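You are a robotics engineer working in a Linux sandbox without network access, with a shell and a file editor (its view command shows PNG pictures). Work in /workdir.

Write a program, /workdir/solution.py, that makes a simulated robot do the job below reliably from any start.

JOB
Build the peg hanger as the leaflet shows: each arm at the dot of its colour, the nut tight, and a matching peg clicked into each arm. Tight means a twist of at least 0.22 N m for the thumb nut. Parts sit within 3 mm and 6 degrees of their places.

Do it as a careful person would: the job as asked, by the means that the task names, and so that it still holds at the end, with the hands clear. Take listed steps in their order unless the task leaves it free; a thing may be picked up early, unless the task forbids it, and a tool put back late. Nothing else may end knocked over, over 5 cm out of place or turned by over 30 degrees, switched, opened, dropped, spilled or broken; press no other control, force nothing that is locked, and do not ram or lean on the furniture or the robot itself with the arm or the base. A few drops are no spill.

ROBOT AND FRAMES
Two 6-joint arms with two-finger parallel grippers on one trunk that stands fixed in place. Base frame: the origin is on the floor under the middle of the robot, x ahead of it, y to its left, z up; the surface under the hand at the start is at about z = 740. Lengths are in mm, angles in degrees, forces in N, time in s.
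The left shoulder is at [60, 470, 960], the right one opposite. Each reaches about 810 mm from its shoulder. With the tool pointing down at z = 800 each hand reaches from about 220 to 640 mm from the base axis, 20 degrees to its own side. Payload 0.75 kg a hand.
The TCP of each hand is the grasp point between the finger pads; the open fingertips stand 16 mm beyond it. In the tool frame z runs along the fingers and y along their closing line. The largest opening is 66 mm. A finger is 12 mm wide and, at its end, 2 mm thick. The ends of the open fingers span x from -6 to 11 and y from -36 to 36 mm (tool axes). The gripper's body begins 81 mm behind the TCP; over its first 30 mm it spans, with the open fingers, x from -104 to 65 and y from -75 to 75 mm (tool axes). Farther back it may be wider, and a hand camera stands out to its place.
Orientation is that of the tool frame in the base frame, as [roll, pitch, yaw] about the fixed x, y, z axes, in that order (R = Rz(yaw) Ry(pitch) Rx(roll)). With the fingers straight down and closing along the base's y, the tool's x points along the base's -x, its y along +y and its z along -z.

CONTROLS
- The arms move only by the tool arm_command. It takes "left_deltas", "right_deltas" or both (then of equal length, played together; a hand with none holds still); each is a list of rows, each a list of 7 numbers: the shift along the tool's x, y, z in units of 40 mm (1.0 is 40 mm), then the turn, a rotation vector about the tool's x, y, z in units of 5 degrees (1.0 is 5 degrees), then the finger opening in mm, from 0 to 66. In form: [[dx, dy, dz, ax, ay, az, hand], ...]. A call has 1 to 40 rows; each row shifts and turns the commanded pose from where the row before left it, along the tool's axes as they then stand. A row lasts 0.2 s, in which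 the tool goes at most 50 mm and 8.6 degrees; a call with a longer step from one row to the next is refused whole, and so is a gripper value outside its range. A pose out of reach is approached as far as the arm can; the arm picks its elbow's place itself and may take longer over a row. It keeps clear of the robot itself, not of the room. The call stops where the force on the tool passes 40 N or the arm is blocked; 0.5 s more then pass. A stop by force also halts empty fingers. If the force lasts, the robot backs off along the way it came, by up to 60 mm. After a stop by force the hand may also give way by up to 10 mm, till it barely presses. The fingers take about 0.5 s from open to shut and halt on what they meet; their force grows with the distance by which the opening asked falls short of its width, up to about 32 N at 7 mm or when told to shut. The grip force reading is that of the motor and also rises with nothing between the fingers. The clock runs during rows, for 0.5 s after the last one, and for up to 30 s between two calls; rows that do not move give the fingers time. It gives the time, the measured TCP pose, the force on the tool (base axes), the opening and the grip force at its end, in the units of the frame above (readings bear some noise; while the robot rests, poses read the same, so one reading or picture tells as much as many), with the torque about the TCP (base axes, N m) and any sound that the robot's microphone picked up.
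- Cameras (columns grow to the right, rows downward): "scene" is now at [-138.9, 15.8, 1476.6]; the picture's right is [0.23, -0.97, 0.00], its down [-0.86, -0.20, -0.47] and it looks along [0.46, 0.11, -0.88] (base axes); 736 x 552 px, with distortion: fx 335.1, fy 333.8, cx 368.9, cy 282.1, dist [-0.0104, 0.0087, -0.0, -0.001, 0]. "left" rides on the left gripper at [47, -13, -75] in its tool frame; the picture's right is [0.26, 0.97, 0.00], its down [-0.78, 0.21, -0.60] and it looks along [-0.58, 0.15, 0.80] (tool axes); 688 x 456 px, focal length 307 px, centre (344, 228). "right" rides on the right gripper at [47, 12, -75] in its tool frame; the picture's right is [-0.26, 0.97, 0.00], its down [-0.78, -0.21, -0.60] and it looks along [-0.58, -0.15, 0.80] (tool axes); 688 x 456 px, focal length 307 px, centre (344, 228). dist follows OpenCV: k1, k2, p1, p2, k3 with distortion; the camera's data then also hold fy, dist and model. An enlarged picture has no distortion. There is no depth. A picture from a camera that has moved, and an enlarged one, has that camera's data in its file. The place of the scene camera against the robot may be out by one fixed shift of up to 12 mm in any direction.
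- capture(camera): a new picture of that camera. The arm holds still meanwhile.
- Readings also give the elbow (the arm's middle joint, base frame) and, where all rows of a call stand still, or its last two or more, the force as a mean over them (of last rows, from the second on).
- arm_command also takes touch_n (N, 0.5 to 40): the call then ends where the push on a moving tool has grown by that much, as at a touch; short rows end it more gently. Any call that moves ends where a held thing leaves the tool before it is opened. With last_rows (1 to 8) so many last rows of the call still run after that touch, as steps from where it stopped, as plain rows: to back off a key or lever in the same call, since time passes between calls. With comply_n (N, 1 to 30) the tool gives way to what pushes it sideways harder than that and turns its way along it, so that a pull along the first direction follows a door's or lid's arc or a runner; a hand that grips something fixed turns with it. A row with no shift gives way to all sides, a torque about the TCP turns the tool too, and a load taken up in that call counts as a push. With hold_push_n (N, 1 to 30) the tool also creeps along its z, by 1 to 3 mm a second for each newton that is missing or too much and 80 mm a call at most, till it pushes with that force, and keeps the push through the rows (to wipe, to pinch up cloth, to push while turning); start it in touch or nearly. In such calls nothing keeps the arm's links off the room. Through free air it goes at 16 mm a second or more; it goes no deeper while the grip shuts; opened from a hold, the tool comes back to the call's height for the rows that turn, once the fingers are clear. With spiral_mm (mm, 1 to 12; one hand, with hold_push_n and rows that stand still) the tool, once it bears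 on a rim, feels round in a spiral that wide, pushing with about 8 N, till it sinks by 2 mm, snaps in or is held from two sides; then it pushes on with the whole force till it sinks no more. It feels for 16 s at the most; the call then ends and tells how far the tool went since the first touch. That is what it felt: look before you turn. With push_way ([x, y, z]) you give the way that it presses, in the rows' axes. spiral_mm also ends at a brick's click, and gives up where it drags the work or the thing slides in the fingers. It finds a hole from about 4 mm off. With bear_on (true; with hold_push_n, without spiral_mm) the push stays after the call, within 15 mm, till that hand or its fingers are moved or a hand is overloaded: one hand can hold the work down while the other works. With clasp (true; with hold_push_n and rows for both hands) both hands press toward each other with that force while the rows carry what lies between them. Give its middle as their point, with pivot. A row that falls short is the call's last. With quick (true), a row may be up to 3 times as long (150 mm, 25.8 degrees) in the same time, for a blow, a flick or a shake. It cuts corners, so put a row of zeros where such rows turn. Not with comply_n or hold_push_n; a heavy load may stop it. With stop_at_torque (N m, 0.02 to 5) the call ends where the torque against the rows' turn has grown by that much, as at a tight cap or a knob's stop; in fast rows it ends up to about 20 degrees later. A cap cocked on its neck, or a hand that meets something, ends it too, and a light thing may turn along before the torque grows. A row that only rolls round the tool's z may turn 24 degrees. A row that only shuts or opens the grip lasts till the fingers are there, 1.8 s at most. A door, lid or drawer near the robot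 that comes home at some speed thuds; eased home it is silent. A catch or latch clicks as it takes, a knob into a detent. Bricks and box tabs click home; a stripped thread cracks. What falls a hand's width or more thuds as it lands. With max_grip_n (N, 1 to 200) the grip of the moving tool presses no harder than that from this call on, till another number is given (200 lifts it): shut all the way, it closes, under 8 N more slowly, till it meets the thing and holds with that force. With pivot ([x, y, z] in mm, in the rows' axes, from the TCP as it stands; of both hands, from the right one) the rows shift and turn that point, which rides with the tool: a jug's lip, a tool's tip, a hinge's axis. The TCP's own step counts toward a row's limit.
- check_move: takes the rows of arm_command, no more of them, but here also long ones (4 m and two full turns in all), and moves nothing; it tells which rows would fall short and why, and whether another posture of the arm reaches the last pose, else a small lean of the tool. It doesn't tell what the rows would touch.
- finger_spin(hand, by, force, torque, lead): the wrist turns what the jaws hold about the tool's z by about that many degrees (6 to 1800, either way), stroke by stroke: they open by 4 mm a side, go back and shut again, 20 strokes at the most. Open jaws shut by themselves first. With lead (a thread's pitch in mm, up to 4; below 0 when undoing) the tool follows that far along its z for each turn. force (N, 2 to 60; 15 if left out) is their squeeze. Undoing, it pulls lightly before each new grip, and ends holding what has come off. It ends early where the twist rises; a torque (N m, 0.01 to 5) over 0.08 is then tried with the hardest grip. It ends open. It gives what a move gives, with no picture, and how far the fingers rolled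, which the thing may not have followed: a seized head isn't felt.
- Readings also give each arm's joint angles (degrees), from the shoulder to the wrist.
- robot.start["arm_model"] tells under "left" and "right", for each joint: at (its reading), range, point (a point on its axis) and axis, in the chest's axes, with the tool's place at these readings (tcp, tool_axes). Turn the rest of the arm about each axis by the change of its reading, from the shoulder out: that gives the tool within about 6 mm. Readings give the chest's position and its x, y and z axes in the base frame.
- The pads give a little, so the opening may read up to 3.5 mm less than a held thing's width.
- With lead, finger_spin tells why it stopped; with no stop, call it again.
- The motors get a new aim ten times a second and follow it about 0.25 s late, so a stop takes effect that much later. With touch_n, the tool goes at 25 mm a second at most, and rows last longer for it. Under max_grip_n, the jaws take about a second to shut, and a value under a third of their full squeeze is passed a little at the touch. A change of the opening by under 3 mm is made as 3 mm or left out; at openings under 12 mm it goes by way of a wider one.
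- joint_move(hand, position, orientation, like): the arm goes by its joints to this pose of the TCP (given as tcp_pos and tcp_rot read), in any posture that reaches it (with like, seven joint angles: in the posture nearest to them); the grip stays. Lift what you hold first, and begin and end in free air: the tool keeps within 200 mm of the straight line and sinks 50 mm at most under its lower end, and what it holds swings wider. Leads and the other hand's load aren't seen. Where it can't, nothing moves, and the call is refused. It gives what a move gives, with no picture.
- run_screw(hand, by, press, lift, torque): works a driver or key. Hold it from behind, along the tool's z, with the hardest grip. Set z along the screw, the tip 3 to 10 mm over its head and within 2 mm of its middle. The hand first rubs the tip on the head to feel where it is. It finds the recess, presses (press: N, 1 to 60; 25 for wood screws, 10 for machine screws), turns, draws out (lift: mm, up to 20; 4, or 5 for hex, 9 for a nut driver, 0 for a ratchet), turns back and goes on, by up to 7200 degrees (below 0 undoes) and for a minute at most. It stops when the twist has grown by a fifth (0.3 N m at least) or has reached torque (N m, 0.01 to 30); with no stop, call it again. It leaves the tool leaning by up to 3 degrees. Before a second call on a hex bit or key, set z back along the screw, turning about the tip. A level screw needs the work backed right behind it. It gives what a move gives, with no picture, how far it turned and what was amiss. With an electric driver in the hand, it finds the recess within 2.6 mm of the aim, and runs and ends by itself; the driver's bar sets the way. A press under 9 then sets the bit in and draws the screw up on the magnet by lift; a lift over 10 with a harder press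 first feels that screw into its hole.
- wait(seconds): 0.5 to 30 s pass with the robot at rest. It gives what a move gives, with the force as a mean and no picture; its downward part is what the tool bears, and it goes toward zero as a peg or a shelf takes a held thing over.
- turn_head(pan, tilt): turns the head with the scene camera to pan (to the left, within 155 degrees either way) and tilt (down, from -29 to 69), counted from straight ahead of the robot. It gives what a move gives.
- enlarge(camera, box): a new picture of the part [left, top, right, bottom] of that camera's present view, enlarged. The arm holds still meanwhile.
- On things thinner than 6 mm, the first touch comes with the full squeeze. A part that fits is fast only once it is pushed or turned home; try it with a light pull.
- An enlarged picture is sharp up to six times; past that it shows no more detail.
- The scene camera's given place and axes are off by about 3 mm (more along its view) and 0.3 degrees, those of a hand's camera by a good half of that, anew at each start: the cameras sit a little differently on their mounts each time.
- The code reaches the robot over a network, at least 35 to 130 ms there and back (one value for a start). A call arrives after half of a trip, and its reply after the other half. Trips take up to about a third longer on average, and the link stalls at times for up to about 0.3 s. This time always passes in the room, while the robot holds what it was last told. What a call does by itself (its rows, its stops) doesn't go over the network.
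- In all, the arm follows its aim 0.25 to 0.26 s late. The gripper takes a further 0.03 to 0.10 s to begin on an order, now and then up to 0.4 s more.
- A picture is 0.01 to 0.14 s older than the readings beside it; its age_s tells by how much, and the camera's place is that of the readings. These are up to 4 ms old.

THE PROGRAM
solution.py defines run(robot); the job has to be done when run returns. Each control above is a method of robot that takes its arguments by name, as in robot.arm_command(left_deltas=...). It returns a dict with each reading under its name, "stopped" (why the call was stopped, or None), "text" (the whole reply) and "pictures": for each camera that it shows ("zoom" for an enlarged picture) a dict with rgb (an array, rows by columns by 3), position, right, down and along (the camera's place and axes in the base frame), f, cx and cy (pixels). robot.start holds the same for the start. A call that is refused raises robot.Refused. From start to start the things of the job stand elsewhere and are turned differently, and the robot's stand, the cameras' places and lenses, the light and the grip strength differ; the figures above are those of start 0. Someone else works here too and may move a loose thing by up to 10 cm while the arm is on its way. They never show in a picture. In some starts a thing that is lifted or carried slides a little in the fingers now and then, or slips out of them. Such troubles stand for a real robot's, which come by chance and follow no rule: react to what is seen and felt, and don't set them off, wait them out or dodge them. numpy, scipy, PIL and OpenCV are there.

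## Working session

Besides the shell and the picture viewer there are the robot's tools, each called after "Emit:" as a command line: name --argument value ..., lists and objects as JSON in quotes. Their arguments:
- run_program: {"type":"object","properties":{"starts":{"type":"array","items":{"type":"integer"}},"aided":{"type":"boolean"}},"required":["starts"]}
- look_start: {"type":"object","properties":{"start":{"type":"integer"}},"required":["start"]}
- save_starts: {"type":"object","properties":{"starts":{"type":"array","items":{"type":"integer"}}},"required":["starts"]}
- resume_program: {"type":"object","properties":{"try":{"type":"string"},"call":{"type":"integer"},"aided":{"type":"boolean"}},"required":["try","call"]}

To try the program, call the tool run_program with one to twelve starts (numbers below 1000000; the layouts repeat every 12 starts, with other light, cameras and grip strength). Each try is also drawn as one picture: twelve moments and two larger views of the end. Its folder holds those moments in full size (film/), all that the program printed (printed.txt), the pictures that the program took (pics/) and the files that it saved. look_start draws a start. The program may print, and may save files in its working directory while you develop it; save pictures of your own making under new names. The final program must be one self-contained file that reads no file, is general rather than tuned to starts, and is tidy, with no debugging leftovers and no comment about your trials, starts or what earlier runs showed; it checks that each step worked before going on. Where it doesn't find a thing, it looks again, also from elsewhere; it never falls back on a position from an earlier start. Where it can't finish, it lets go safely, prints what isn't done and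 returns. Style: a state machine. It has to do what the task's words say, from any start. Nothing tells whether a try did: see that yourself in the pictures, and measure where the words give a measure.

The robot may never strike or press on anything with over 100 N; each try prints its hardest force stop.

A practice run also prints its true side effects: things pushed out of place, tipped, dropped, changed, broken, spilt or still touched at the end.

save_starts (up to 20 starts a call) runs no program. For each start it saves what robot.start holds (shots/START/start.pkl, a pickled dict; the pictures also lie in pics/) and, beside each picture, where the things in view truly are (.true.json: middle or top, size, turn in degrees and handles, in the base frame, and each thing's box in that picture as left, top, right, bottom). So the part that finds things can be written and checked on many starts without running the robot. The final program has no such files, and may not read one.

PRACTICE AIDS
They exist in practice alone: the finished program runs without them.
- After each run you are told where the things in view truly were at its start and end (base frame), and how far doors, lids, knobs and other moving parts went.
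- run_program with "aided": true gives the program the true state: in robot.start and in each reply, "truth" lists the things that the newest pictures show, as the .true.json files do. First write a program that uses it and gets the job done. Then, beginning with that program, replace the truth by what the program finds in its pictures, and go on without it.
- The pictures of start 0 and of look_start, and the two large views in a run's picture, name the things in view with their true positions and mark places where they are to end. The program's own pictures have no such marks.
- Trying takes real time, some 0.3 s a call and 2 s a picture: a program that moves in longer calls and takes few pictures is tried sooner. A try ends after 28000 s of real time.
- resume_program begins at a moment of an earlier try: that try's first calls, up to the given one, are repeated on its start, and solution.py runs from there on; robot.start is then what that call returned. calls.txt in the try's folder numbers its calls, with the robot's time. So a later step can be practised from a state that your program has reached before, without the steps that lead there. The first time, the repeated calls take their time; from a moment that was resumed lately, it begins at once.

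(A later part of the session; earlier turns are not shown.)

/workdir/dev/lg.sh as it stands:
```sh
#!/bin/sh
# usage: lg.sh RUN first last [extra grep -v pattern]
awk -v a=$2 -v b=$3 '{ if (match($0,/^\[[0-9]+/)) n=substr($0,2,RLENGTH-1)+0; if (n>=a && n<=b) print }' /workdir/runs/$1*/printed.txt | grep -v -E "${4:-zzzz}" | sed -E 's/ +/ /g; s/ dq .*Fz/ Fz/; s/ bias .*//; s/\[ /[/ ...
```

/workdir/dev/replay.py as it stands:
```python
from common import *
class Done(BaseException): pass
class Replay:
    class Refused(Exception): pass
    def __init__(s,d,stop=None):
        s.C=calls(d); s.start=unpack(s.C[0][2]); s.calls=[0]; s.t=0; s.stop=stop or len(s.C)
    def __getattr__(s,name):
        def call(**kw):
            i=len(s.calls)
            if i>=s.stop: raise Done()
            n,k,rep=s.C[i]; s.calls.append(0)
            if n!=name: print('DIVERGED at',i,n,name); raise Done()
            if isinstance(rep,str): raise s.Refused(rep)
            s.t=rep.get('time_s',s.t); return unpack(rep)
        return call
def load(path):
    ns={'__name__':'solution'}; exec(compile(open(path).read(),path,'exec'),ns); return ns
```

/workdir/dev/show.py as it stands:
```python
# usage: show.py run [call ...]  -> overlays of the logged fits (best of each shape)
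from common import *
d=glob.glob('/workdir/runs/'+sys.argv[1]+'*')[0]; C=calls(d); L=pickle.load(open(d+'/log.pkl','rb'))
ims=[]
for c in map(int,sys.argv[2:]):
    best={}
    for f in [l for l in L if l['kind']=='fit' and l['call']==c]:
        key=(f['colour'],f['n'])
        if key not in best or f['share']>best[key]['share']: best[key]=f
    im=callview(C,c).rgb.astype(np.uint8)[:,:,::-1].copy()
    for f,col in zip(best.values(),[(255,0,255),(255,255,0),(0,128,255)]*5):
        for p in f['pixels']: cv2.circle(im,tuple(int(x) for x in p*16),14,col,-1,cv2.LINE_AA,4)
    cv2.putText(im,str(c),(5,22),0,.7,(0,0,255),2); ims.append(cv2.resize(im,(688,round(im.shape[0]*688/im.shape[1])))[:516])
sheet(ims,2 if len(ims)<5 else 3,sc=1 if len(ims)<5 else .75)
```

```bash
cd /workdir/dev; sh lg.sh 032_start44 453 516 "follow|==|nudge " | cut -c1-130; echo; sh lg.sh 032_start47 348 416 "follow|==|nudge " | cut -c1-130
```

```text
[453 516s 1961r] fit r hub 40 1.0 88 [0.18 0.38 -0.46 -0.16 0.05 0.01]
[453 516s 1961r] fit s+l+r blue 128 0.8 340 [0.25 -0.5 -0.04 -0.02 0.15 0.46]
[453 516s 1961r] inspected True blue arm gap -0.05 off 0.53 turn [-0.02 0.15 0.46]
[455 521s 1970r] fit l dark 192 0.88 134 [-0.6 -0.26 0.29 -0.2 -0.21 -0.34]
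[460 526s 1979r] turn 57.1 -0.02 
[460 526s 1979r] fingers 0 57.1 [-1.1 -0.54 -0.34 -0.05 0.23 -0.05] -0.02
[462 530s 1989r] fit s hub 40 1.0 94 [0.02 0. 0. 0. -0.01 0.02]
[463 530s 1990r] fit r hub 40 1.0 88 [0.07 0.17 -0.28 -0.09 0.02 -0. ]
[463 530s 1990r] fit s+r dark 192 0.92 183 [-1.3 -0.21 0.12 -0.15 0.08 -0.52]
[463 530s 1990r] located tip [-1.18 0.18 45.63] turn [-0.26 0.07 7.03]
[466 532s 1995r] fit s hub 40 1.0 71 [-0.08 -0.03 0. -0. -0.01 -0.01]
[467 532s 1997r] fit r hub 40 1.0 88 [0.09 -0.01 -0.22 -0.06 -0.01 0.02]
[467 532s 1997r] fit s+r dark 192 0.6 126 [-0.35 0.71 -1.28 -0.07 0.11 -0.32]
[467 532s 1997r] fit s+r dark 192 0.58 121 [2.7 -1.44 0.82 -4.22 -4.2 -0.43]
[467 532s 1997r] fit s+r dark 192 0.6 126 [-0.35 0.71 -1.28 -0.07 0.11 -0.32]
[467 532s 1997r] fit s+r dark 192 0.59 126 [0.1 0.24 -1.43 -4.24 -4.17 -0.32]
[467 532s 1997r] located tip [-1.12 2.24 27.62] turn [0.43 0.29 7.15]
[471 536s 2008r] nudge! [1.47 -2.06 7.19 -0.36 -0.57 -0.2 ] Fz 1.7 
[472 536s 2009r] nudge! [1.57 -0.32 5.15 0.16 -0.34 -0.29] Fz -1.1 
[473 541s 2026r] feel [0.28 -0.28 -6.77 -0.4 -0.35 0.07] it sank and bears again, or is held from two sides; the comm 
[474 541s 2027r] fit s hub 40 1.0 57 [0.2 -0.33 0. 0. -0. 0.08]
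[475 541s 2029r] fit r hub 40 0.88 76 [0.9 -0.26 -0.28 -0. 0.1 -0.03]
[475 541s 2029r] fit s+r dark 192 0.16 35 [3.75 -1.05 -2.67 -7.89 -3.27 -0.21]
[475 541s 2029r] fit s+r dark 192 0.27 37 [0.11 0.16 0.42 -1.37 -1.71 0.1 ]
[475 541s 2029r] fit s+r dark 192 0.22 34 [-1.52 0.41 2.09 4.32 4.46 -0.05]
[475 541s 2029r] fit s+r dark 192 0.34 52 [3.32 0.26 -0.34 -3.03 -4.73 0.06]
Setback: the dark disc has slipped in the left hand
[480 549s 2049r] nudge! [1.44 -4.67 9.68 -1.22 -0.45 -0.03] Fz 10.3 
[481 550s 2050r] fingers 66.0 65.8 [-0.89 2.07 -9.37 0.68 0.01 -0.05] -0.13
[487 560s 2066r] fit l dark 192 0.91 141 [0.05 0.06 0.62 -0.09 -0.14 -0.37]
[493 567s 2075r] turn 57.7 -0.07 
[493 567s 2075r] fingers 0 57.7 [0.1 -0.07 0.03 -0.01 0.06 -0.04] -0.07
[495 571s 2083r] fit s hub 40 1.0 93 [-0.29 -0.02 0. -0. -0. 0.34]
[496 571s 2084r] fit r hub 40 1.0 88 [0.04 0.29 -0.36 -0.12 0.05 -0.03]
[496 571s 2085r] fit s+r dark 192 0.95 161 [-0.91 -0.6 0.05 -0.49 0.27 -0.38]
[496 571s 2085r] located tip [-1.39 0.02 45.93] turn [-0.67 0.37 -0.59]
[499 573s 2089r] fit s hub 40 0.96 74 [-0.05 0.04 0. 0. -0. 0. ]
[500 573s 2090r] fit r hub 40 1.0 86 [-0.02 0.06 -0.32 -0.08 0.04 -0.01]
[500 573s 2090r] fit s+r dark 192 0.92 146 [-0.23 0.05 0.04 -0.04 0.06 -0.32]
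[500 573s 2090r] located tip [-0.07 0.86 30.54] turn [0.07 0.22 -0.2 ]
[504 576s 2105r] nudge! [1.55 -1.44 6.46 -0.49 0.14 0.33] Fz 2.3 
[505 577s 2107r] nudge! [1.89 -0.66 6.83 -0.07 -0.07 0.11] Fz 1.5 
[506 582s 2145r] feel [-0.88 -1.41 -27.15 -0.3 0.5 -0.23] it sank and bears again, or is held from two sides; the comm 
[507 582s 2147r] fit s hub 40 0.0 0 [0. 0. 0. 0. 0. 0.]
[508 582s 2149r] fit r hub 40 0.0 0 [0. 0. 0. 0. 0. 0.]
[508 582s 2149r] fit s+r dark 192 0.48 42 [0.66 1.47 -1.05 1.45 0.6 -0.08]
[508 582s 2149r] fit s+r dark 192 0.46 35 [-0.32 0.86 -0.83 3.31 4.73 -0.16]
[508 582s 2149r] fit s+r dark 192 0.4 48 [0.12 -1.11 -0.67 -0.79 -5.06 -0.03]
[508 582s 2149r] fit s+r dark 192 0.48 42 [0.66 1.47 -1.05 1.45 0.6 -0.08]
[508 582s 2149r] located tip [1.67 -0.62 -0.39] turn [1.08 1.03 -0.21]
[509 584s 2157r] fingers 66.0 66.1 [0.18 0.42 0.09 0.08 -0.06 -0.02] 0.0
[514 590s 2174r] fit s hub 40 0.0 0 [0. 0. 0. 0. 0. 0.]
[515 590s 2175r] fit l hub 40 0.0 0 [0. 0. 0. 0. 0. 0.]
[516 590s 2176r] fit r hub 40 0.0 0 [0. 0. 0. 0. 0. 0.]
[516 590s 2176r] fit s+l+r dark 192 0.57 217 [1.14 -1.93 -0.17 -0.29 -0.2 -0.28]
[516 590s 2176r] fit s+l+r dark 192 0.55 210 [-0.71 -1.69 0.15 -1.57 -1.12 -0.06]
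[516 590s 2176r] fit s+l+r dark 192 0.23 104 [0.64 -1.82 -2.74 -2.64 3.27 3.31]
[516 590s 2176r] fit s+l+r dark 192 0.04 17 [-2.13 -2.58 1.2 -0.14 -4.48 2.87]
[516 590s 2176r] inspected True dark disc gap -0.17 off 2.25 turn [-0.29 -0.2 -0.5 ]

[348 429s 1564r] fit r hub 40 1.0 88 [-0.22 0.6 -0.06 -0.09 -0.03 0.07]
[348 429s 1564r] fit s+l+r blue 128 0.8 323 [-0.34 0.44 -0.16 0.24 0.23 0.15]
[348 429s 1564r] inspected True blue arm gap -0.18 off 0.56 turn [0.24 0.23 0.15]
[350 436s 1589r] fit r dark 192 0.96 149 [1.81 0.57 -0.31 0.07 -0.18 -0.34]
[354 441s 1608r] turn 57.5 0.01 
[354 441s 1608r] fingers 0 57.5 [0.84 -0.22 -0.18 -0.07 -0.14 -0.14] 0.01
[356 445s 1627r] fit s hub 40 0.97 69 [0.01 -0.02 0. 0. -0. -0.01]
[357 445s 1629r] fit l hub 40 0.96 80 [0.48 -0.11 -0.31 0.07 -0.01 0.03]
[357 445s 1629r] fit s+l dark 192 0.92 135 [0.44 0.37 -0.13 0.06 0.1 0.06]
[357 445s 1629r] located tip [-2.05 2.12 42.8 ] turn [-0.05 0.31 7.9 ]
[360 448s 1641r] fit s hub 40 0.96 63 [-0.16 -0.02 -0. 0. -0.01 0.01]
[361 448s 1643r] fit l hub 40 0.9 76 [0.66 -0.11 -0.33 0.06 0. 0.05]
[361 448s 1643r] fit s+l dark 192 0.89 128 [-0.32 0.26 -0.14 -0.05 0.04 -0.19]
[361 448s 1643r] located tip [-0.28 0.4 32.23] turn [-0.1 -0.02 7.34]
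[365 452s 1656r] nudge! [1.18 1.26 5.49 0.2 -0.12 0. ] Fz 0.3 
[366 453s 1661r] nudge! [0.82 -0.2 4.82 -0.34 0.08 -0.12] Fz 0.2 
[367 474s 1864r] feel [-0.25 1.56 -27.1 0.26 -0.21 -1.96] 
[368 474s 1866r] fit s hub 40 0.0 0 [0. 0. 0. 0. 0. 0.]
[369 474s 1870r] fit l hub 40 0.0 0 [0. 0. 0. 0. 0. 0.]
[369 474s 1870r] fit s+l dark 192 0.35 28 [-0. -0.29 0.22 -0.25 -1.35 -0.13]
[369 474s 1870r] fit s+l dark 192 0.3 20 [-0.64 -0.38 -0.06 -1.95 3.24 -0.21]
[369 474s 1870r] fit s+l dark 192 0.3 23 [0.34 0.3 0.47 1.17 -6.61 -0.07]
[369 474s 1870r] fit s+l dark 192 0.35 28 [-0. -0.29 0.22 -0.25 -1.35 -0.13]
Setback: the dark disc has slipped in the right hand
[374 484s 1930r] nudge! [2.36 1.9 3.56 0.66 -0.6 -0.29] Fz 2.3 
[375 485s 1932r] fingers 66.0 66.0 [0.12 -0.91 -1.68 -0.41 -0.27 0.14] -0.04
[381 495s 1949r] fit r dark 192 0.84 136 [1.32 1.26 -0.24 -0. -0.24 -1.74]
[387 501s 1959r] turn 56.0 0.2 
[387 501s 1959r] fingers 0 56.0 [0.45 0.1 0.18 0.12 0.12 -0.01] 0.2
[389 506s 1972r] fit s hub 40 0.97 79 [-1.01 -0.68 -0. -0. -0. 0.12]
[390 506s 1974r] fit l hub 40 0.94 78 [0.28 -0.39 -0.42 0.09 -0.01 0.03]
[390 506s 1974r] fit s+l dark 192 0.79 72 [1.66 0.94 0.24 -0.91 0.08 0.05]
[390 506s 1974r] located tip [0.85 0.99 45.91] turn [-0.96 0.14 0.27]
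[393 508s 1980r] fit s hub 40 0.84 41 [-0.01 0.03 0. -0. -0.01 -0.11]
[394 508s 1981r] fit l hub 40 0.83 69 [0.25 -0.41 -0.42 0.07 0.01 0.08]
[394 508s 1981r] fit s+l dark 192 0.72 95 [0.56 -0.01 0.17 -0.09 -0.36 -0.02]
[394 508s 1981r] located tip [0.67 -0.84 34.95] turn [0.44 -0.5 -0.05]
[397 511s 1987r] nudge! [0.96 0.39 4.11 0.52 -0.46 0.13] Fz 1.8 
[398 512s 1991r] nudge! [0.06 0.27 2.19 0.07 -0.48 0.06] Fz 1.5 
[399 512s 1992r] fit s hub 40 0.0 0 [0. 0. 0. 0. 0. 0.]
[400 512s 1994r] fit l hub 40 0.51 43 [0.28 -0.13 -0.47 0.04 -0.01 0.07]
[400 512s 1994r] fit s+l dark 192 0.76 99 [-0.16 -0.4 -0.43 0.03 0.02 0.07]
[400 512s 1994r] located tip [-0.1 -0.13 22.76] turn [0.11 -0.46 0.13]
[401 514s 2001r] nudge! [0.01 0.46 3.24 0.25 -0.21 0.14] Fz 3.4 
[402 514s 2003r] nudge! [0.53 -0.16 1.37 0.17 0.02 0.09] Fz 3.4 
[403 515s 2008r] nudge! [0.83 0.71 3.82 0.43 -0.13 -0.16] Fz 3.7 
[404 516s 2013r] nudge! [0.82 1.18 2.52 0.16 -0.36 0.2 ] Fz 3.4 
[405 518s 2019r] fingers 66.0 66.0 [0.25 -0.2 -0.01 0.12 -0.05 -0.16] 0.01
[408 522s 2028r] fit s hub 40 0.0 0 [0. 0. 0. 0. 0. 0.]
[409 522s 2029r] fit l hub 40 0.0 0 [0. 0. 0. 0. 0. 0.]
[410 522s 2030r] fit r hub 40 0.0 0 [0. 0. 0. 0. 0. 0.]
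[410 522s 2030r] fit s+l+r dark 192 0.54 207 [1.14 2.28 -0.2 0.14 -0.28 3.15]
[410 522s 2030r] fit s+l+r dark 192 0.54 212 [0.08 1.25 -0.71 -0.06 0.15 -0.37]
[410 522s 2030r] fit s+l+r dark 192 0.29 133 [0.13 1.85 -2.94 -0.41 3.58 0.25]
[410 522s 2031r] fit s+l+r dark 192 0.05 26 [-3.69 1.62 0.14 -0.59 4.62 1.92]
[410 522s 2031r] inspected True dark disc gap -0.19 off 2.52 turn [0.21 -0.26 -0.34]
Setback: the dark disc is not home
[411 522s 2033r] fit s hub 40 0.0 0 [0. 0. 0. 0. 0. 0.]
[412 522s 2033r] fit l hub 40 0.0 0 [0. 0. 0. 0. 0. 0.]
[413 522s 2034r] fit r hub 40 0.0 0 [0. 0. 0. 0. 0. 0.]
[413 522s 2034r] fit s+l+r dark 192 0.51 193 [1.08 2.23 -0.19 0.31 -0.19 -2.1 ]
[413 522s 2035r] fit s+l+r dark 192 0.53 200 [-0.05 0.01 -0.01 0.01 0.04 -1.78]
[413 522s 2035r] fit s+l+r dark 192 0.29 131 [0.2 1.92 -2.95 -0.69 3.72 -1.15]
[413 522s 2035r] fit s+l+r dark 192 0.04 18 [-0.2 -0.21 -1. -0.44 0.92 -3.81]
[413 522s 2035r] inspected True dark disc gap -0.19 off 2.51 turn [0.23 -0.21 -2.11]
```

```bash
cd /workdir/dev; python3 show.py 032_start44 466 467 474 475 507 508 514 515 516; cp ../m1.png ../m2.png;  python3 show.py 032_start47 368 369 408 409 410
```

```text
(no output)
```

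View /workdir/m2.png

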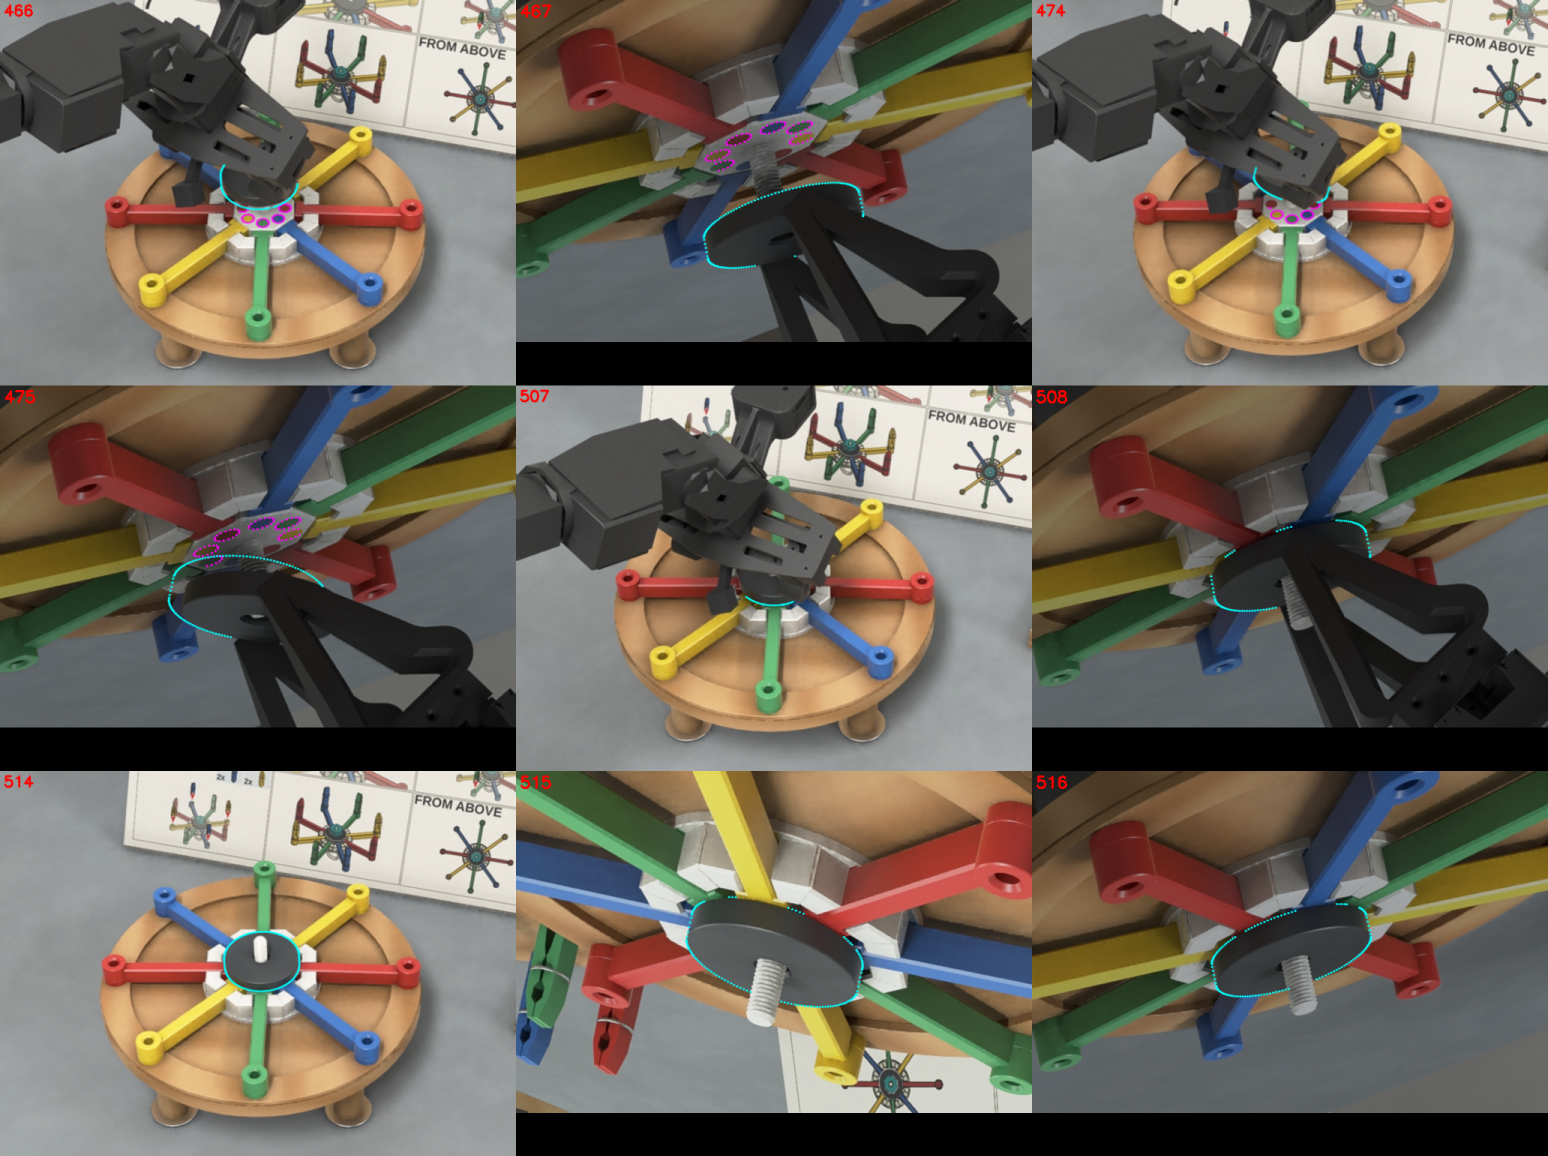

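View /workdir/m1.png

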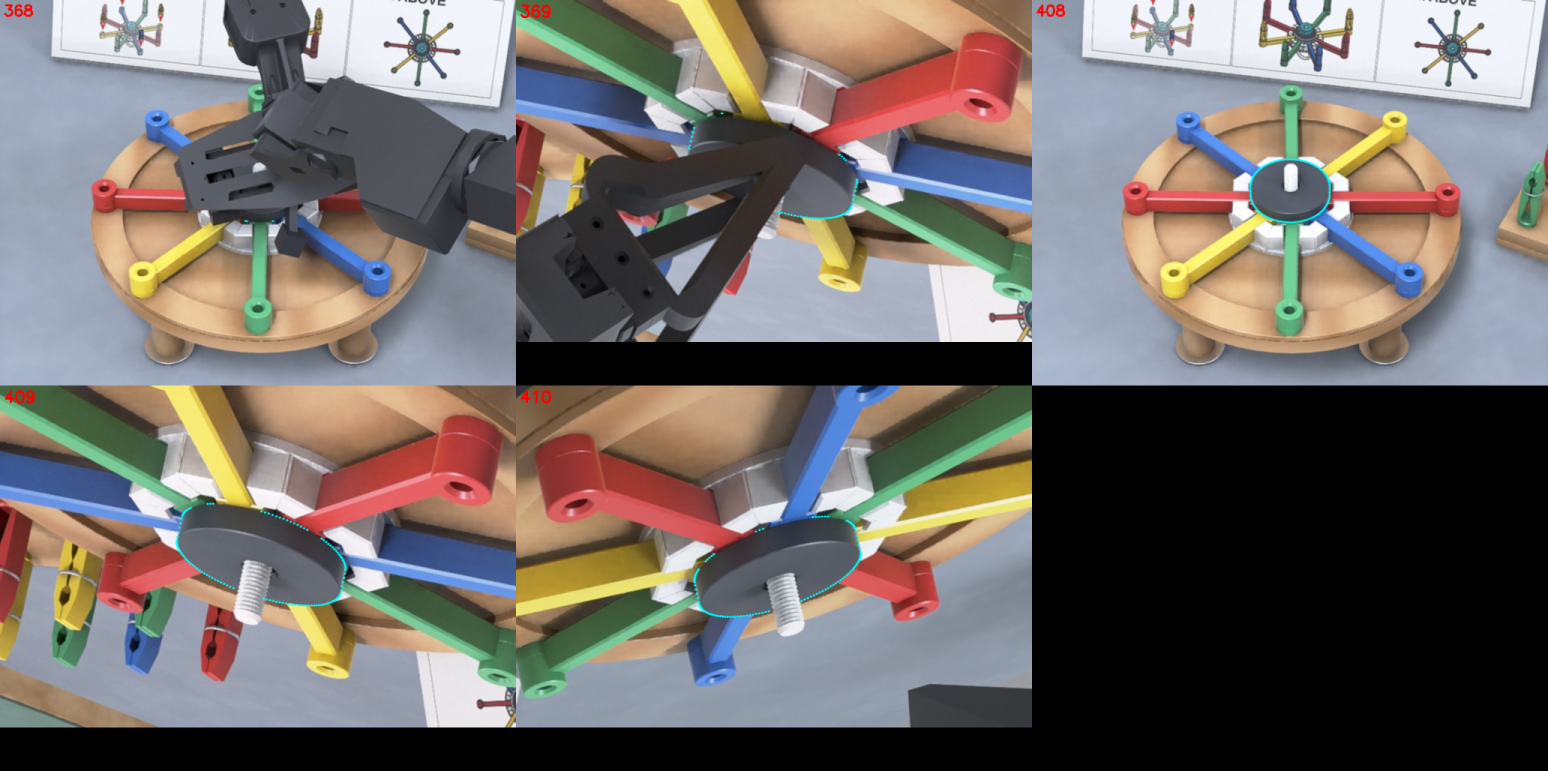

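```bash
cd /workdir/dev; sed -n 1,400p ../src/10_vision.py; grep -h -B4 "inspected .* \(dark\|teal\)" ../runs/03[12]*/printed.txt | grep -E "s\+l\+r|inspected" | sed -E 's/ +/ /g; s/\[ /[/g' | awk '/fit/{printf "%s/%s ", $8,$9} /inspected/{print $5,$6,$7,$8,$9,$10,$11}'
```

```text
# ---------------------------------------------------------------- pictures

def ramp(value, low, high):
    return np.clip((value - low) / (high - low), 0, 1)


def colour_map(rgb, colour):
    """How surely each pixel has the named colour, from 0 to 1."""
    hsv = cv2.cvtColor(rgb, cv2.COLOR_RGB2HSV)
    hue, saturation, value = hsv[..., 0], hsv[..., 1], hsv[..., 2]
    if colour == "dark":
        return ramp(value / np.percentile(value[::4, ::4], 65), 0.7, 0.56) * ramp(saturation, 0.4, 0.3)
    low, high, least = HUES[colour]
    off_centre = np.abs(wrap(hue - (low + high) / 2)) - (high - low) / 2
    if colour == "yellow":
        least = np.interp(hue, (low, 60), (0.53, least))
    return ramp(off_centre, 3, -3) * ramp(saturation, least - 0.05, least + 0.05) * ramp(saturation * value, 10, 18)


HUES = {"red": (-18, 15, 0.33), "yellow": (39, 72, 0.245), "green": (82, 162, 0.26),
        "teal": (166, 198, 0.33), "blue": (202, 242, 0.32)}


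class View:
    """A picture with its pinhole camera; `frame` is the camera's pose in the base frame."""

    def __init__(self, picture):
        self.rgb = cv2.GaussianBlur(picture["rgb"].astype(np.float32), (0, 0), 0.7)
        self.height, self.width = self.rgb.shape[:2]
        self.focal = np.array([picture["f"], picture.get("fy", picture["f"])], float)
        self.centre = np.array([picture["cx"], picture["cy"]], float) - 0.5
        axes = np.column_stack([picture["right"], picture["down"], picture["along"]])
        self.frame = pose(Rotation.from_matrix(axes).as_matrix(), picture["position"])
        self.maps = {}

    def map(self, colour):
        if colour not in self.maps:
            self.maps[colour] = colour_map(self.rgb, colour).astype(np.float32)
        return self.maps[colour]

    def pixels(self, points):
        local = apply(inverse(self.frame), points)
        return self.centre + self.focal * local[..., :2] / np.maximum(local[..., 2:], 1)

    def rays(self, pixels):
        flat = (np.asarray(pixels, float) - self.centre) / self.focal
        return np.concatenate([flat, np.ones_like(flat[..., :1])], -1) @ self.frame[:3, :3].T

    def on_plane(self, pixels, height):
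        rays = self.rays(pixels)
        return self.eye + rays * (height - self.eye[2]) / np.minimum(rays[..., 2:], -1e-3)

    def inside(self, pixels, border=3):
        return np.all((pixels > border) & (pixels < np.array([self.width, self.height]) - 1 - border), -1)

    def scale(self, point):
        """Pixels per millimetre at a point."""
        return self.focal[0] / max((point - self.eye) @ self.frame[:3, 2], 20)

    @property
    def eye(self):
        return self.frame[:3, 3]


def sample(image, pixels):
    pixels = pixels.astype(np.float32)
    return cv2.remap(image, pixels[..., 0], pixels[..., 1], cv2.INTER_LINEAR, borderMode=cv2.BORDER_REPLICATE)


# ---------------------------------------------------------------- shapes

class Solid:
    """A convex body, with points along its edges."""

    def __init__(self, corners, spacing=1.5):
        self.corners = np.asarray(corners, float)
        hull = ConvexHull(self.corners)
        self.planes = np.unique(hull.equations.round(5), axis=0)
        self.triangles = self.corners[hull.simplices]
        rows = []
        for face, (triangle, others) in enumerate(zip(hull.simplices, hull.neighbors)):
            for skipped, other in enumerate(others):
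                first, second = hull.equations[face, :3], hull.equations[other, :3]
                if other > face and first @ second < 0.9999:
                    a, b = self.corners[np.delete(triangle, skipped)]
                    count = max(1, round(norm(b - a) / spacing))
                    rows += [[a + (b - a) * (i + 0.5) / count, unit(b - a), first, second] for i in range(count)]
        self.edges = np.array(rows)

    def entry(self, eye, points):
        """Where each ray from the eye through a point enters the body (1 = at the point, inf = never)."""
        slopes = (points - eye) @ self.planes[:, :3].T
        slopes = np.where(np.abs(slopes) < 1e-9, 1e-9, slopes)
        crossings = -(self.planes[:, :3] @ eye + self.planes[:, 3]) / slopes
        enter = np.where(slopes < 0, crossings, -np.inf).max(1)
        leave = np.where(slopes > 0, crossings, np.inf).min(1)
        return np.where((enter < leave) & (leave > 0), enter, np.inf)

    def distance(self, points):
        """A lower bound of each point's distance from the body; negative inside."""
        return (points @ self.planes[:, :3].T + self.planes[:, 3]).max(-1)


def circle(radius, height, centre=(0, 0), count=24):
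    angles = np.arange(count) * 360 / count
    return np.column_stack([centre[0] + radius * cos(angles), centre[1] + radius * sin(angles), np.full(count, height)])


def lathe(profile, centre=(0, 0), count=24):
    """A round body through the given (radius, height) pairs."""
    return Solid(np.vstack([circle(radius, height, centre, count) for radius, height in profile]))


def box(xs, ys, zs, bevel=0.0):
    """A box whose top and bottom edges are bevelled."""
    corners = np.array(list(itertools.product(xs, ys, zs)), float)
    inward = np.sign(corners.mean(0) - corners) * bevel
    return Solid(np.vstack([corners + inward * keep for keep in ([0, 0, 1], [1, 1, 0])]))


def skin(solids, spacing):
    """Points spread over the surface of some bodies."""
    points = []
    for triangle in np.vstack([solid.triangles for solid in solids]):
        count = int(np.linalg.norm(triangle - np.roll(triangle, 1, 0), axis=1).max() / spacing) + 1
        first, second = np.triu_indices(count + 1)
        points.append(np.column_stack([first, second - first, count - second]) @ triangle / count)
    points = np.vstack([solid.corners for solid in solids] + points)
    return points[np.unique(np.round(points / spacing), axis=0, return_index=True)[1]]


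class Mark:
    """A closed level outline on a shape: a patch of a colour, or (colour None) any step in brightness."""

    def __init__(self, points, colour):
        self.points, self.colour = points, colour
        self.tangents = unit(np.roll(points, -1, 0) - np.roll(points, 1, 0))
        self.outward = np.cross(self.tangents, UP)


class Shape:
    """Convex bodies of one colour (None: their outline is not looked for) and the marks on them."""

    def __init__(self, solids, colour=None, marks=()):
        self.solids, self.colour, self.marks = solids, colour, list(marks)
        self.corners = np.vstack([solid.corners for solid in solids])
        self.middle = (self.corners.min(0) + self.corners.max(0)) / 2
        self.radius = np.linalg.norm(self.corners - self.middle, axis=1).max()

    def hides(self, eye, points, depth=1.0):
        hidden = np.zeros(len(points), bool)
        near = np.linalg.norm(np.cross(unit(points - eye), self.middle - eye), axis=1) < self.radius
        if near.any():
            hidden[near] = np.any([solid.entry(eye, points[near]) < depth for solid in self.solids], 0)
        return hidden

    def distance(self, points):
        return np.min([solid.distance(points) for solid in self.solids], 0)

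    def outlines(self, eye):
        """The visible outlines, each as points, tangents, outward directions and the colour inside."""
        found = []
        if self.colour:
            edges = np.vstack([solid.edges for solid in self.solids])
            sight = edges[:, 0] - eye
            edges = edges[(edges[:, 2] * sight).sum(1) * (edges[:, 3] * sight).sum(1) < 0]
            outward = unit(np.cross(edges[:, 1], edges[:, 0] - eye))
            outward *= np.sign((outward * (edges[:, 2] + edges[:, 3])).sum(1))[:, None]
            free = ~(self.hides(eye, edges[:, 0] + 0.15 * outward, 1e9) | self.hides(eye, edges[:, 0] + 0.7 * outward, 1e9))
            found.append((edges[free, 0], edges[free, 1], outward[free], self.colour))
        for mark in self.marks:
            if eye[2] > mark.points[0, 2]:
                free = ~self.hides(eye, mark.points + 0.4 * mark.outward + 0.15 * UP)
                found.append((mark.points[free], mark.tangents[free], mark.outward[free], mark.colour))
        return found


def covered(view, points, blockers, depth=1.0):
    """Which base-frame points lie behind (with a large depth: or in front of) one of the (shape, pose) pairs."""
    hidden = np.zeros(len(points), bool)
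    for shape, frame in blockers:
        into = inverse(frame)
        hidden |= shape.hides(apply(into, view.eye), apply(into, points), depth)
    return hidden


# ---------------------------------------------------------------- fitting a shape to a picture

def find_edges(view, pixels, normals, colour, reach):
    """Search along each normal for the edge; returns its offset in pixels and whether there was one."""
    half = 4
    steps = np.arange(-reach - half, reach + half + 1)
    track = pixels[:, None] + normals[:, None] * steps[None, :, None]
    rgb = sample(view.rgb, track)
    middle = np.arange(half, len(steps) - half)
    if colour in HUES:
        value = sample(view.map(colour), track)
        strength = sum(value[:, middle - k] - value[:, middle + k] for k in (1, 2, 3)) / 3
    else:
        grey = np.log(rgb.sum(-1) + 40)
        brighter = sum(grey[:, middle + k] - grey[:, middle - k] for k in (1, 2))
        strength = np.minimum(1.8 * brighter if colour == "dark" else 2.5 * np.abs(brighter), 1.5)
    best = np.argmax(strength * (1 - 0.4 * np.abs(steps[middle]) / reach), 1)
    rows = np.arange(len(pixels))
    found = strength[rows, best] > (0.55 if colour else 0.3)
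    at = middle[best]
    for _ in range(2):
        window = rgb[rows[:, None], at[:, None] + np.arange(-3, 4)]
        contrast = window[:, 0] - window[:, -1]
        share = ((window - window[:, -1:]) * contrast[:, None]).sum(-1) / np.maximum((contrast ** 2).sum(-1), 1)[:, None]
        offset = steps[at] - 3.5 + np.clip(share, -0.2, 1.2).sum(1)
        at = np.clip(np.round(offset - steps[0]).astype(int), 3, len(steps) - 4)
    return offset, found & view.inside(pixels + normals * offset[:, None])


def visible_outlines(view, shape, frame, blockers):
    """The outlines that the picture should show: points, their pixels, pixel normals and lengths, and the colour."""
    for points, tangents, outward, colour in shape.outlines(apply(inverse(frame), view.eye)):
        placed = apply(frame, points)
        pixels = view.pixels(placed)
        keep = view.inside(pixels, 5) & ((placed - view.eye) @ view.frame[:3, 2] > 10)
        alike = [item for item in blockers if colour and item[0].colour == colour]
        keep &= ~covered(view, placed, blockers) & ~covered(view, apply(frame, points + 1.5 * outward), alike, 1e9)
        if keep.any():
            points, pixels = points[keep], pixels[keep]
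            along = view.pixels(apply(frame, points + 0.1 * tangents[keep])) - pixels
            normals = unit(np.column_stack([along[:, 1], -along[:, 0]]))
            outer = view.pixels(apply(frame, points + 0.1 * outward[keep])) - pixels
            normals *= np.sign((normals * outer).sum(1))[:, None]
            yield points, pixels, normals, np.linalg.norm(along, axis=1), colour


class Matches:
    """The points of a shape's outlines for which a picture shows an edge within `reach` millimetres."""

    def __init__(self, view, blockers, shape, frame, reach):
        self.view, self.scale = view, view.scale(apply(frame, shape.middle))
        self.noise, self.reach = 0.35 + 0.05 * self.scale, int(np.clip(reach * self.scale, 3, 45))
        rows, self.expected = [np.zeros((0, 8))], 0.0
        for points, pixels, normals, lengths, colour in visible_outlines(view, shape, frame, blockers):
            offsets, found = find_edges(view, pixels, normals, colour, self.reach)
            rows.append(np.column_stack([points, pixels + normals * offsets[:, None], normals, lengths / self.scale])[found])
            self.expected += lengths.sum() / self.scale
        self.points, self.targets, self.normals, lengths = np.split(np.vstack(rows), [3, 5, 7], axis=1)
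        self.lengths = lengths[:, 0]

    def misses(self, frame):
        return ((self.view.pixels(apply(frame, self.points)) - self.targets) * self.normals).sum(1)

    def equations(self, frame, narrowing):
        """The normal equations for a step of the pose; far edges count less as `narrowing` goes from 0 to 1."""
        miss, width = self.misses(frame), max(self.reach / 2 / 4 ** narrowing, self.noise)
        slopes = np.column_stack([(self.misses(frame @ untwist(step)) - miss) * 100 for step in np.eye(6) * 0.01])
        independent = min(len(miss), 30) * self.lengths / self.lengths.sum()
        weights = independent / self.noise ** 2 / (1 + (miss / (1.5 * width)) ** 2) ** 2
        return slopes.T @ (slopes * weights[:, None]), slopes.T @ (weights * miss)

    def agreeing(self, frame):
        return self.lengths[np.abs(self.misses(frame)) < 2 * self.noise + 0.1 * self.scale]


class Fit:
    """A fitted pose, its covariance, and how much of the expected outline agrees with it."""

    def __init__(self, frame, covariance, agreeing=(), expected=0.0):
        self.frame, self.covariance, self.agreeing, self.expected = frame, covariance, agreeing, expected
        self.share, self.count = np.sum(agreeing) / max(expected, 1e-6), len(agreeing)

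    def good(self, share=0.6, count=25):
        return self.share >= share and self.count >= count


def fit_shape(sights, shape, start, spread, reaches=(3.0, 1.5, 0.8, 0.5)):
    """Refine a pose until the shape's outlines lie on the edges in some (view, blockers) pairs.

    `spread` is the uncertainty of the starting pose, as six sigmas or a covariance in the shape's axes;
    `reaches` are the search distances of the rounds in millimetres.
    """
    spread = np.asarray(spread, float)
    stiffness = np.linalg.inv(spread) if spread.ndim == 2 else np.diag(spread ** -2.0)
    frame = start
    for reach in reaches:
        matches = [Matches(view, blockers, shape, frame, reach) for view, blockers in sights]
        useful = [match for match in matches if len(match.points) >= 8]
        expected = sum(match.expected for match in matches)
        if not useful:
            return Fit(start, np.linalg.inv(stiffness), (), expected)
        for narrowing in np.linspace(0, 1, 5):
            squares, pulls = zip(*(match.equations(frame, narrowing) for match in useful))
            information = sum(squares) + stiffness
            frame = frame @ untwist(-np.linalg.solve(information, sum(pulls) + stiffness @ twist(inverse(start) @ frame)))
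    return Fit(frame, np.linalg.inv(information), np.concatenate([match.agreeing(frame) for match in useful]), expected)


def paint(view, items, corner=(0, 0), size=None, zoom=1.0, colour=None):
    """A mask of the (shape, pose) pairs in a window of the picture; with a colour, of their marks of that colour."""
    mask = np.zeros((view.height, view.width) if size is None else (size[1], size[0]), np.float32)
    for shape, frame in items:
        patches = [mark.points for mark in shape.marks if mark.colour == colour] if colour else []
        for points in patches or [solid.corners for solid in shape.solids]:
            points = apply(frame, points)
            if ((points - view.eye) @ view.frame[:3, 2]).max() > 3:
                pixels = np.clip((view.pixels(points) - corner) * zoom, -3e4, 3e4)
                cv2.fillConvexPoly(mask, cv2.convexHull((pixels * 16).round().astype(np.int32)), 1, shift=4)
    return mask


class Evidence:
    """How much of a shape's silhouette has its colour in some pictures, leaving out the hands and look-alikes."""

    def __init__(self, sights, shape):
        self.shape, self.layers = shape, []
        for view, blockers in sights:
            size = (view.width // 4, view.height // 4)
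            layer = cv2.resize(view.map(shape.colour) - 0.4, size, interpolation=cv2.INTER_AREA)
            unclear = [item for item in blockers if item[0].colour in ("dark", shape.colour)]
            self.layers.append((view, size, layer * (1 - paint(view, unclear, size=size, zoom=0.25))))

    def __call__(self, frame):
        return sum((paint(view, [(self.shape, frame)], size=size, zoom=0.25) * layer).sum()
                   for view, size, layer in self.layers)


def slide_search(view, shape, frame, reach, blockers=()):
    """Slide a shape across the picture by up to `reach` millimetres to where its colours are; gives pose and score."""
    middle = apply(frame, shape.middle)
    scale = view.scale(middle)
    zoom = min(1.0, 1.6 / scale)
    pixels = np.clip(view.pixels(apply(frame, shape.corners)), -100, np.array([view.width, view.height]) + 100)
    radius = int(reach * scale * zoom) + 1
    corner, size = pixels.min(0) - 4 / zoom, (np.ptp(pixels, axis=0) * zoom).astype(int) + 9
    wide_corner, wide_size = corner - radius / zoom, size + 2 * radius
    warp = np.column_stack([np.eye(2) * zoom, -wide_corner * zoom])
    corners = apply(frame, shape.corners) - view.eye
    front = view.eye + unit(corners) * np.linalg.norm(corners, axis=1).min()
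    unclear = [item for item in blockers if item[0].colour in ("dark", shape.colour) or covered(view, front, [item]).any()]
    seen = 1 - paint(view, unclear, wide_corner, wide_size, zoom)
    score, area = 0, 1.0
    for colour in [shape.colour] if shape.colour else {mark.colour for mark in shape.marks}:
        mask = paint(view, [(shape, frame)], corner, size, zoom, colour)
        evidence = cv2.warpAffine(view.map(colour) - 0.35, warp, tuple(wide_size.tolist())) * seen
        score = score + cv2.matchTemplate(evidence, 1.5 * mask - 0.5 * cv2.dilate(mask, np.ones((7, 7))), cv2.TM_CCORR)
        area += mask.sum()
    steps = np.arange(-radius, radius + 1)
    _, best, _, place = cv2.minMaxLoc(score / area - 0.03 * (steps[:, None] ** 2 + steps ** 2) / radius ** 2)
    ray = view.rays(view.pixels(middle) + (np.array(place) - radius) / zoom)
    return shifted(frame, view.eye + unit(ray) * norm(middle - view.eye) - middle), best
0.52/189 0.52/192 0.15/63 0.09/42 True dark disc gap -0.34 off 1.28
0.8/199 True teal nut gap 9.46 off 0.91
0.68/169 True teal nut gap 0.48 off 0.46
0.52/198 0.52/201 0.31/142 0.06/31 True dark disc gap -0.27 off 1.17
0.69/171 True teal nut gap 9.3 off 0.41
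0.71/170 True teal nut gap 0.49 off 0.99
0.55/206 0.54/191 0.16/68 0.05/23 True dark disc gap -0.29 off 1.55
0.73/183 True teal nut gap 9.55 off 1.06
0.74/177 True teal nut gap 0.61 off 1.11
0.57/217 0.55/210 0.23/104 0.04/17 True dark disc gap -0.17 off 2.25
0.79/195 True teal nut gap 9.18 off 0.73
0.36/86 0.36/86 0.54/130 0.03/8 True teal nut gap 1.11 off 0.72
0.55/229 0.55/234 0.31/137 0.05/23 True dark disc gap 0.0 off 0.8
0.76/184 True teal nut gap 9.42 off 0.82
0.76/183 True teal nut gap 0.57 off 1.13
0.54/207 0.54/212 0.29/133 0.05/26 True dark disc gap -0.19 off 2.52
0.51/193 0.53/200 0.29/131 0.04/18 True dark disc gap -0.19 off 2.51
0.5/192 0.5/196 0.33/150 0.05/24 True dark disc gap -0.14 off 0.27
0.78/196 True teal nut gap 9.48 off 0.54
0.69/163 True teal nut gap 0.25 off 0.55
```

```bash
cd /workdir/dev; cat rp.py; sh lg.sh 032_start44 599 615 "follow" | cut -c1-130;  python3 show.py 032_start44 613 614 615
```

```text
# usage: rp.py RUN : replay solution.py against a recorded try, to catch plain errors
from replay import *
ns=load('/workdir/solution.py')
try: ns['run'](Replay(glob.glob('/workdir/runs/'+sys.argv[1]+'*')[0]))
except Done: pass
[599 784s 3505r] == tighten
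[600 785s 3510r] fingers 54 54.0 [0.49 -0.85 1.56 -0.37 0.26 -0.6 ] 0.09
[602 788s 3522r] nudge [0.81 0.55 -0.25 -0. 0.07 -0.1 ] Fz 1.5 
[603 789s 3534r] turn 33.9 0.22 
[603 789s 3534r] fingers 0 33.9 [0.9 0.02 0.16 -0.05 0.22 0.43] 0.22
[604 790s 3545r] turn 33.9 0.17 
[605 791s 3556r] turn 33.9 0.29 
[606 792s 3565r] turn 33.9 0.41 
[607 792s 3574r] turn 33.9 0.53 
[608 793s 3582r] turn 34.2 0.75 
[609 795s 3596r] fingers 54 54.0 [0.21 0.12 -0.1 -0.13 0.18 0.12] -0.01
[612 799s 3608r] realigned [0.65 2.79 0.51 1.63 5.94 9.06 3.92 1.94]
[613 799s 3612r] fit s dark 192 0.61 73 [-1.17 0.72 0.01 0.01 -0.03 0.2 ]
[614 799s 3613r] fit l dark 192 0.43 42 [-0.32 -0.47 0.17 -0.19 0.09 0. ]
[615 799s 3614r] fit r dark 192 0.5 35 [0.29 1.63 -0.46 0.06 0.15 -0.01]
[615 799s 3614r] fit s+l+r teal 336 0.36 86 [-0.47 0.83 0.6 0.71 0.38 -0.63]
[615 799s 3614r] fit s+l+r teal 336 0.36 86 [-0.47 0.83 0.6 0.71 0.38 -0.63]
[615 799s 3614r] fit s+l+r teal 336 0.54 130 [-0.71 0.12 -3.89 -1.28 3.85 19.45]
[615 799s 3614r] fit s+l+r teal 336 0.03 8 [0.18 1. -5.87 3.11 -1.81 3.72]
[615 799s 3614r] inspected True teal nut gap 1.11 off 0.72 turn [-2.31 3.47 49.88]
[615 799s 3614r] == choose
[615 799s 3614r] == take green peg -4 R(0,41 az-29 t38 b74) R(0,41 az59 t38 b74) L(0,20 az-120 t69 b62) L(0,20 az-48 t69 b35)
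```

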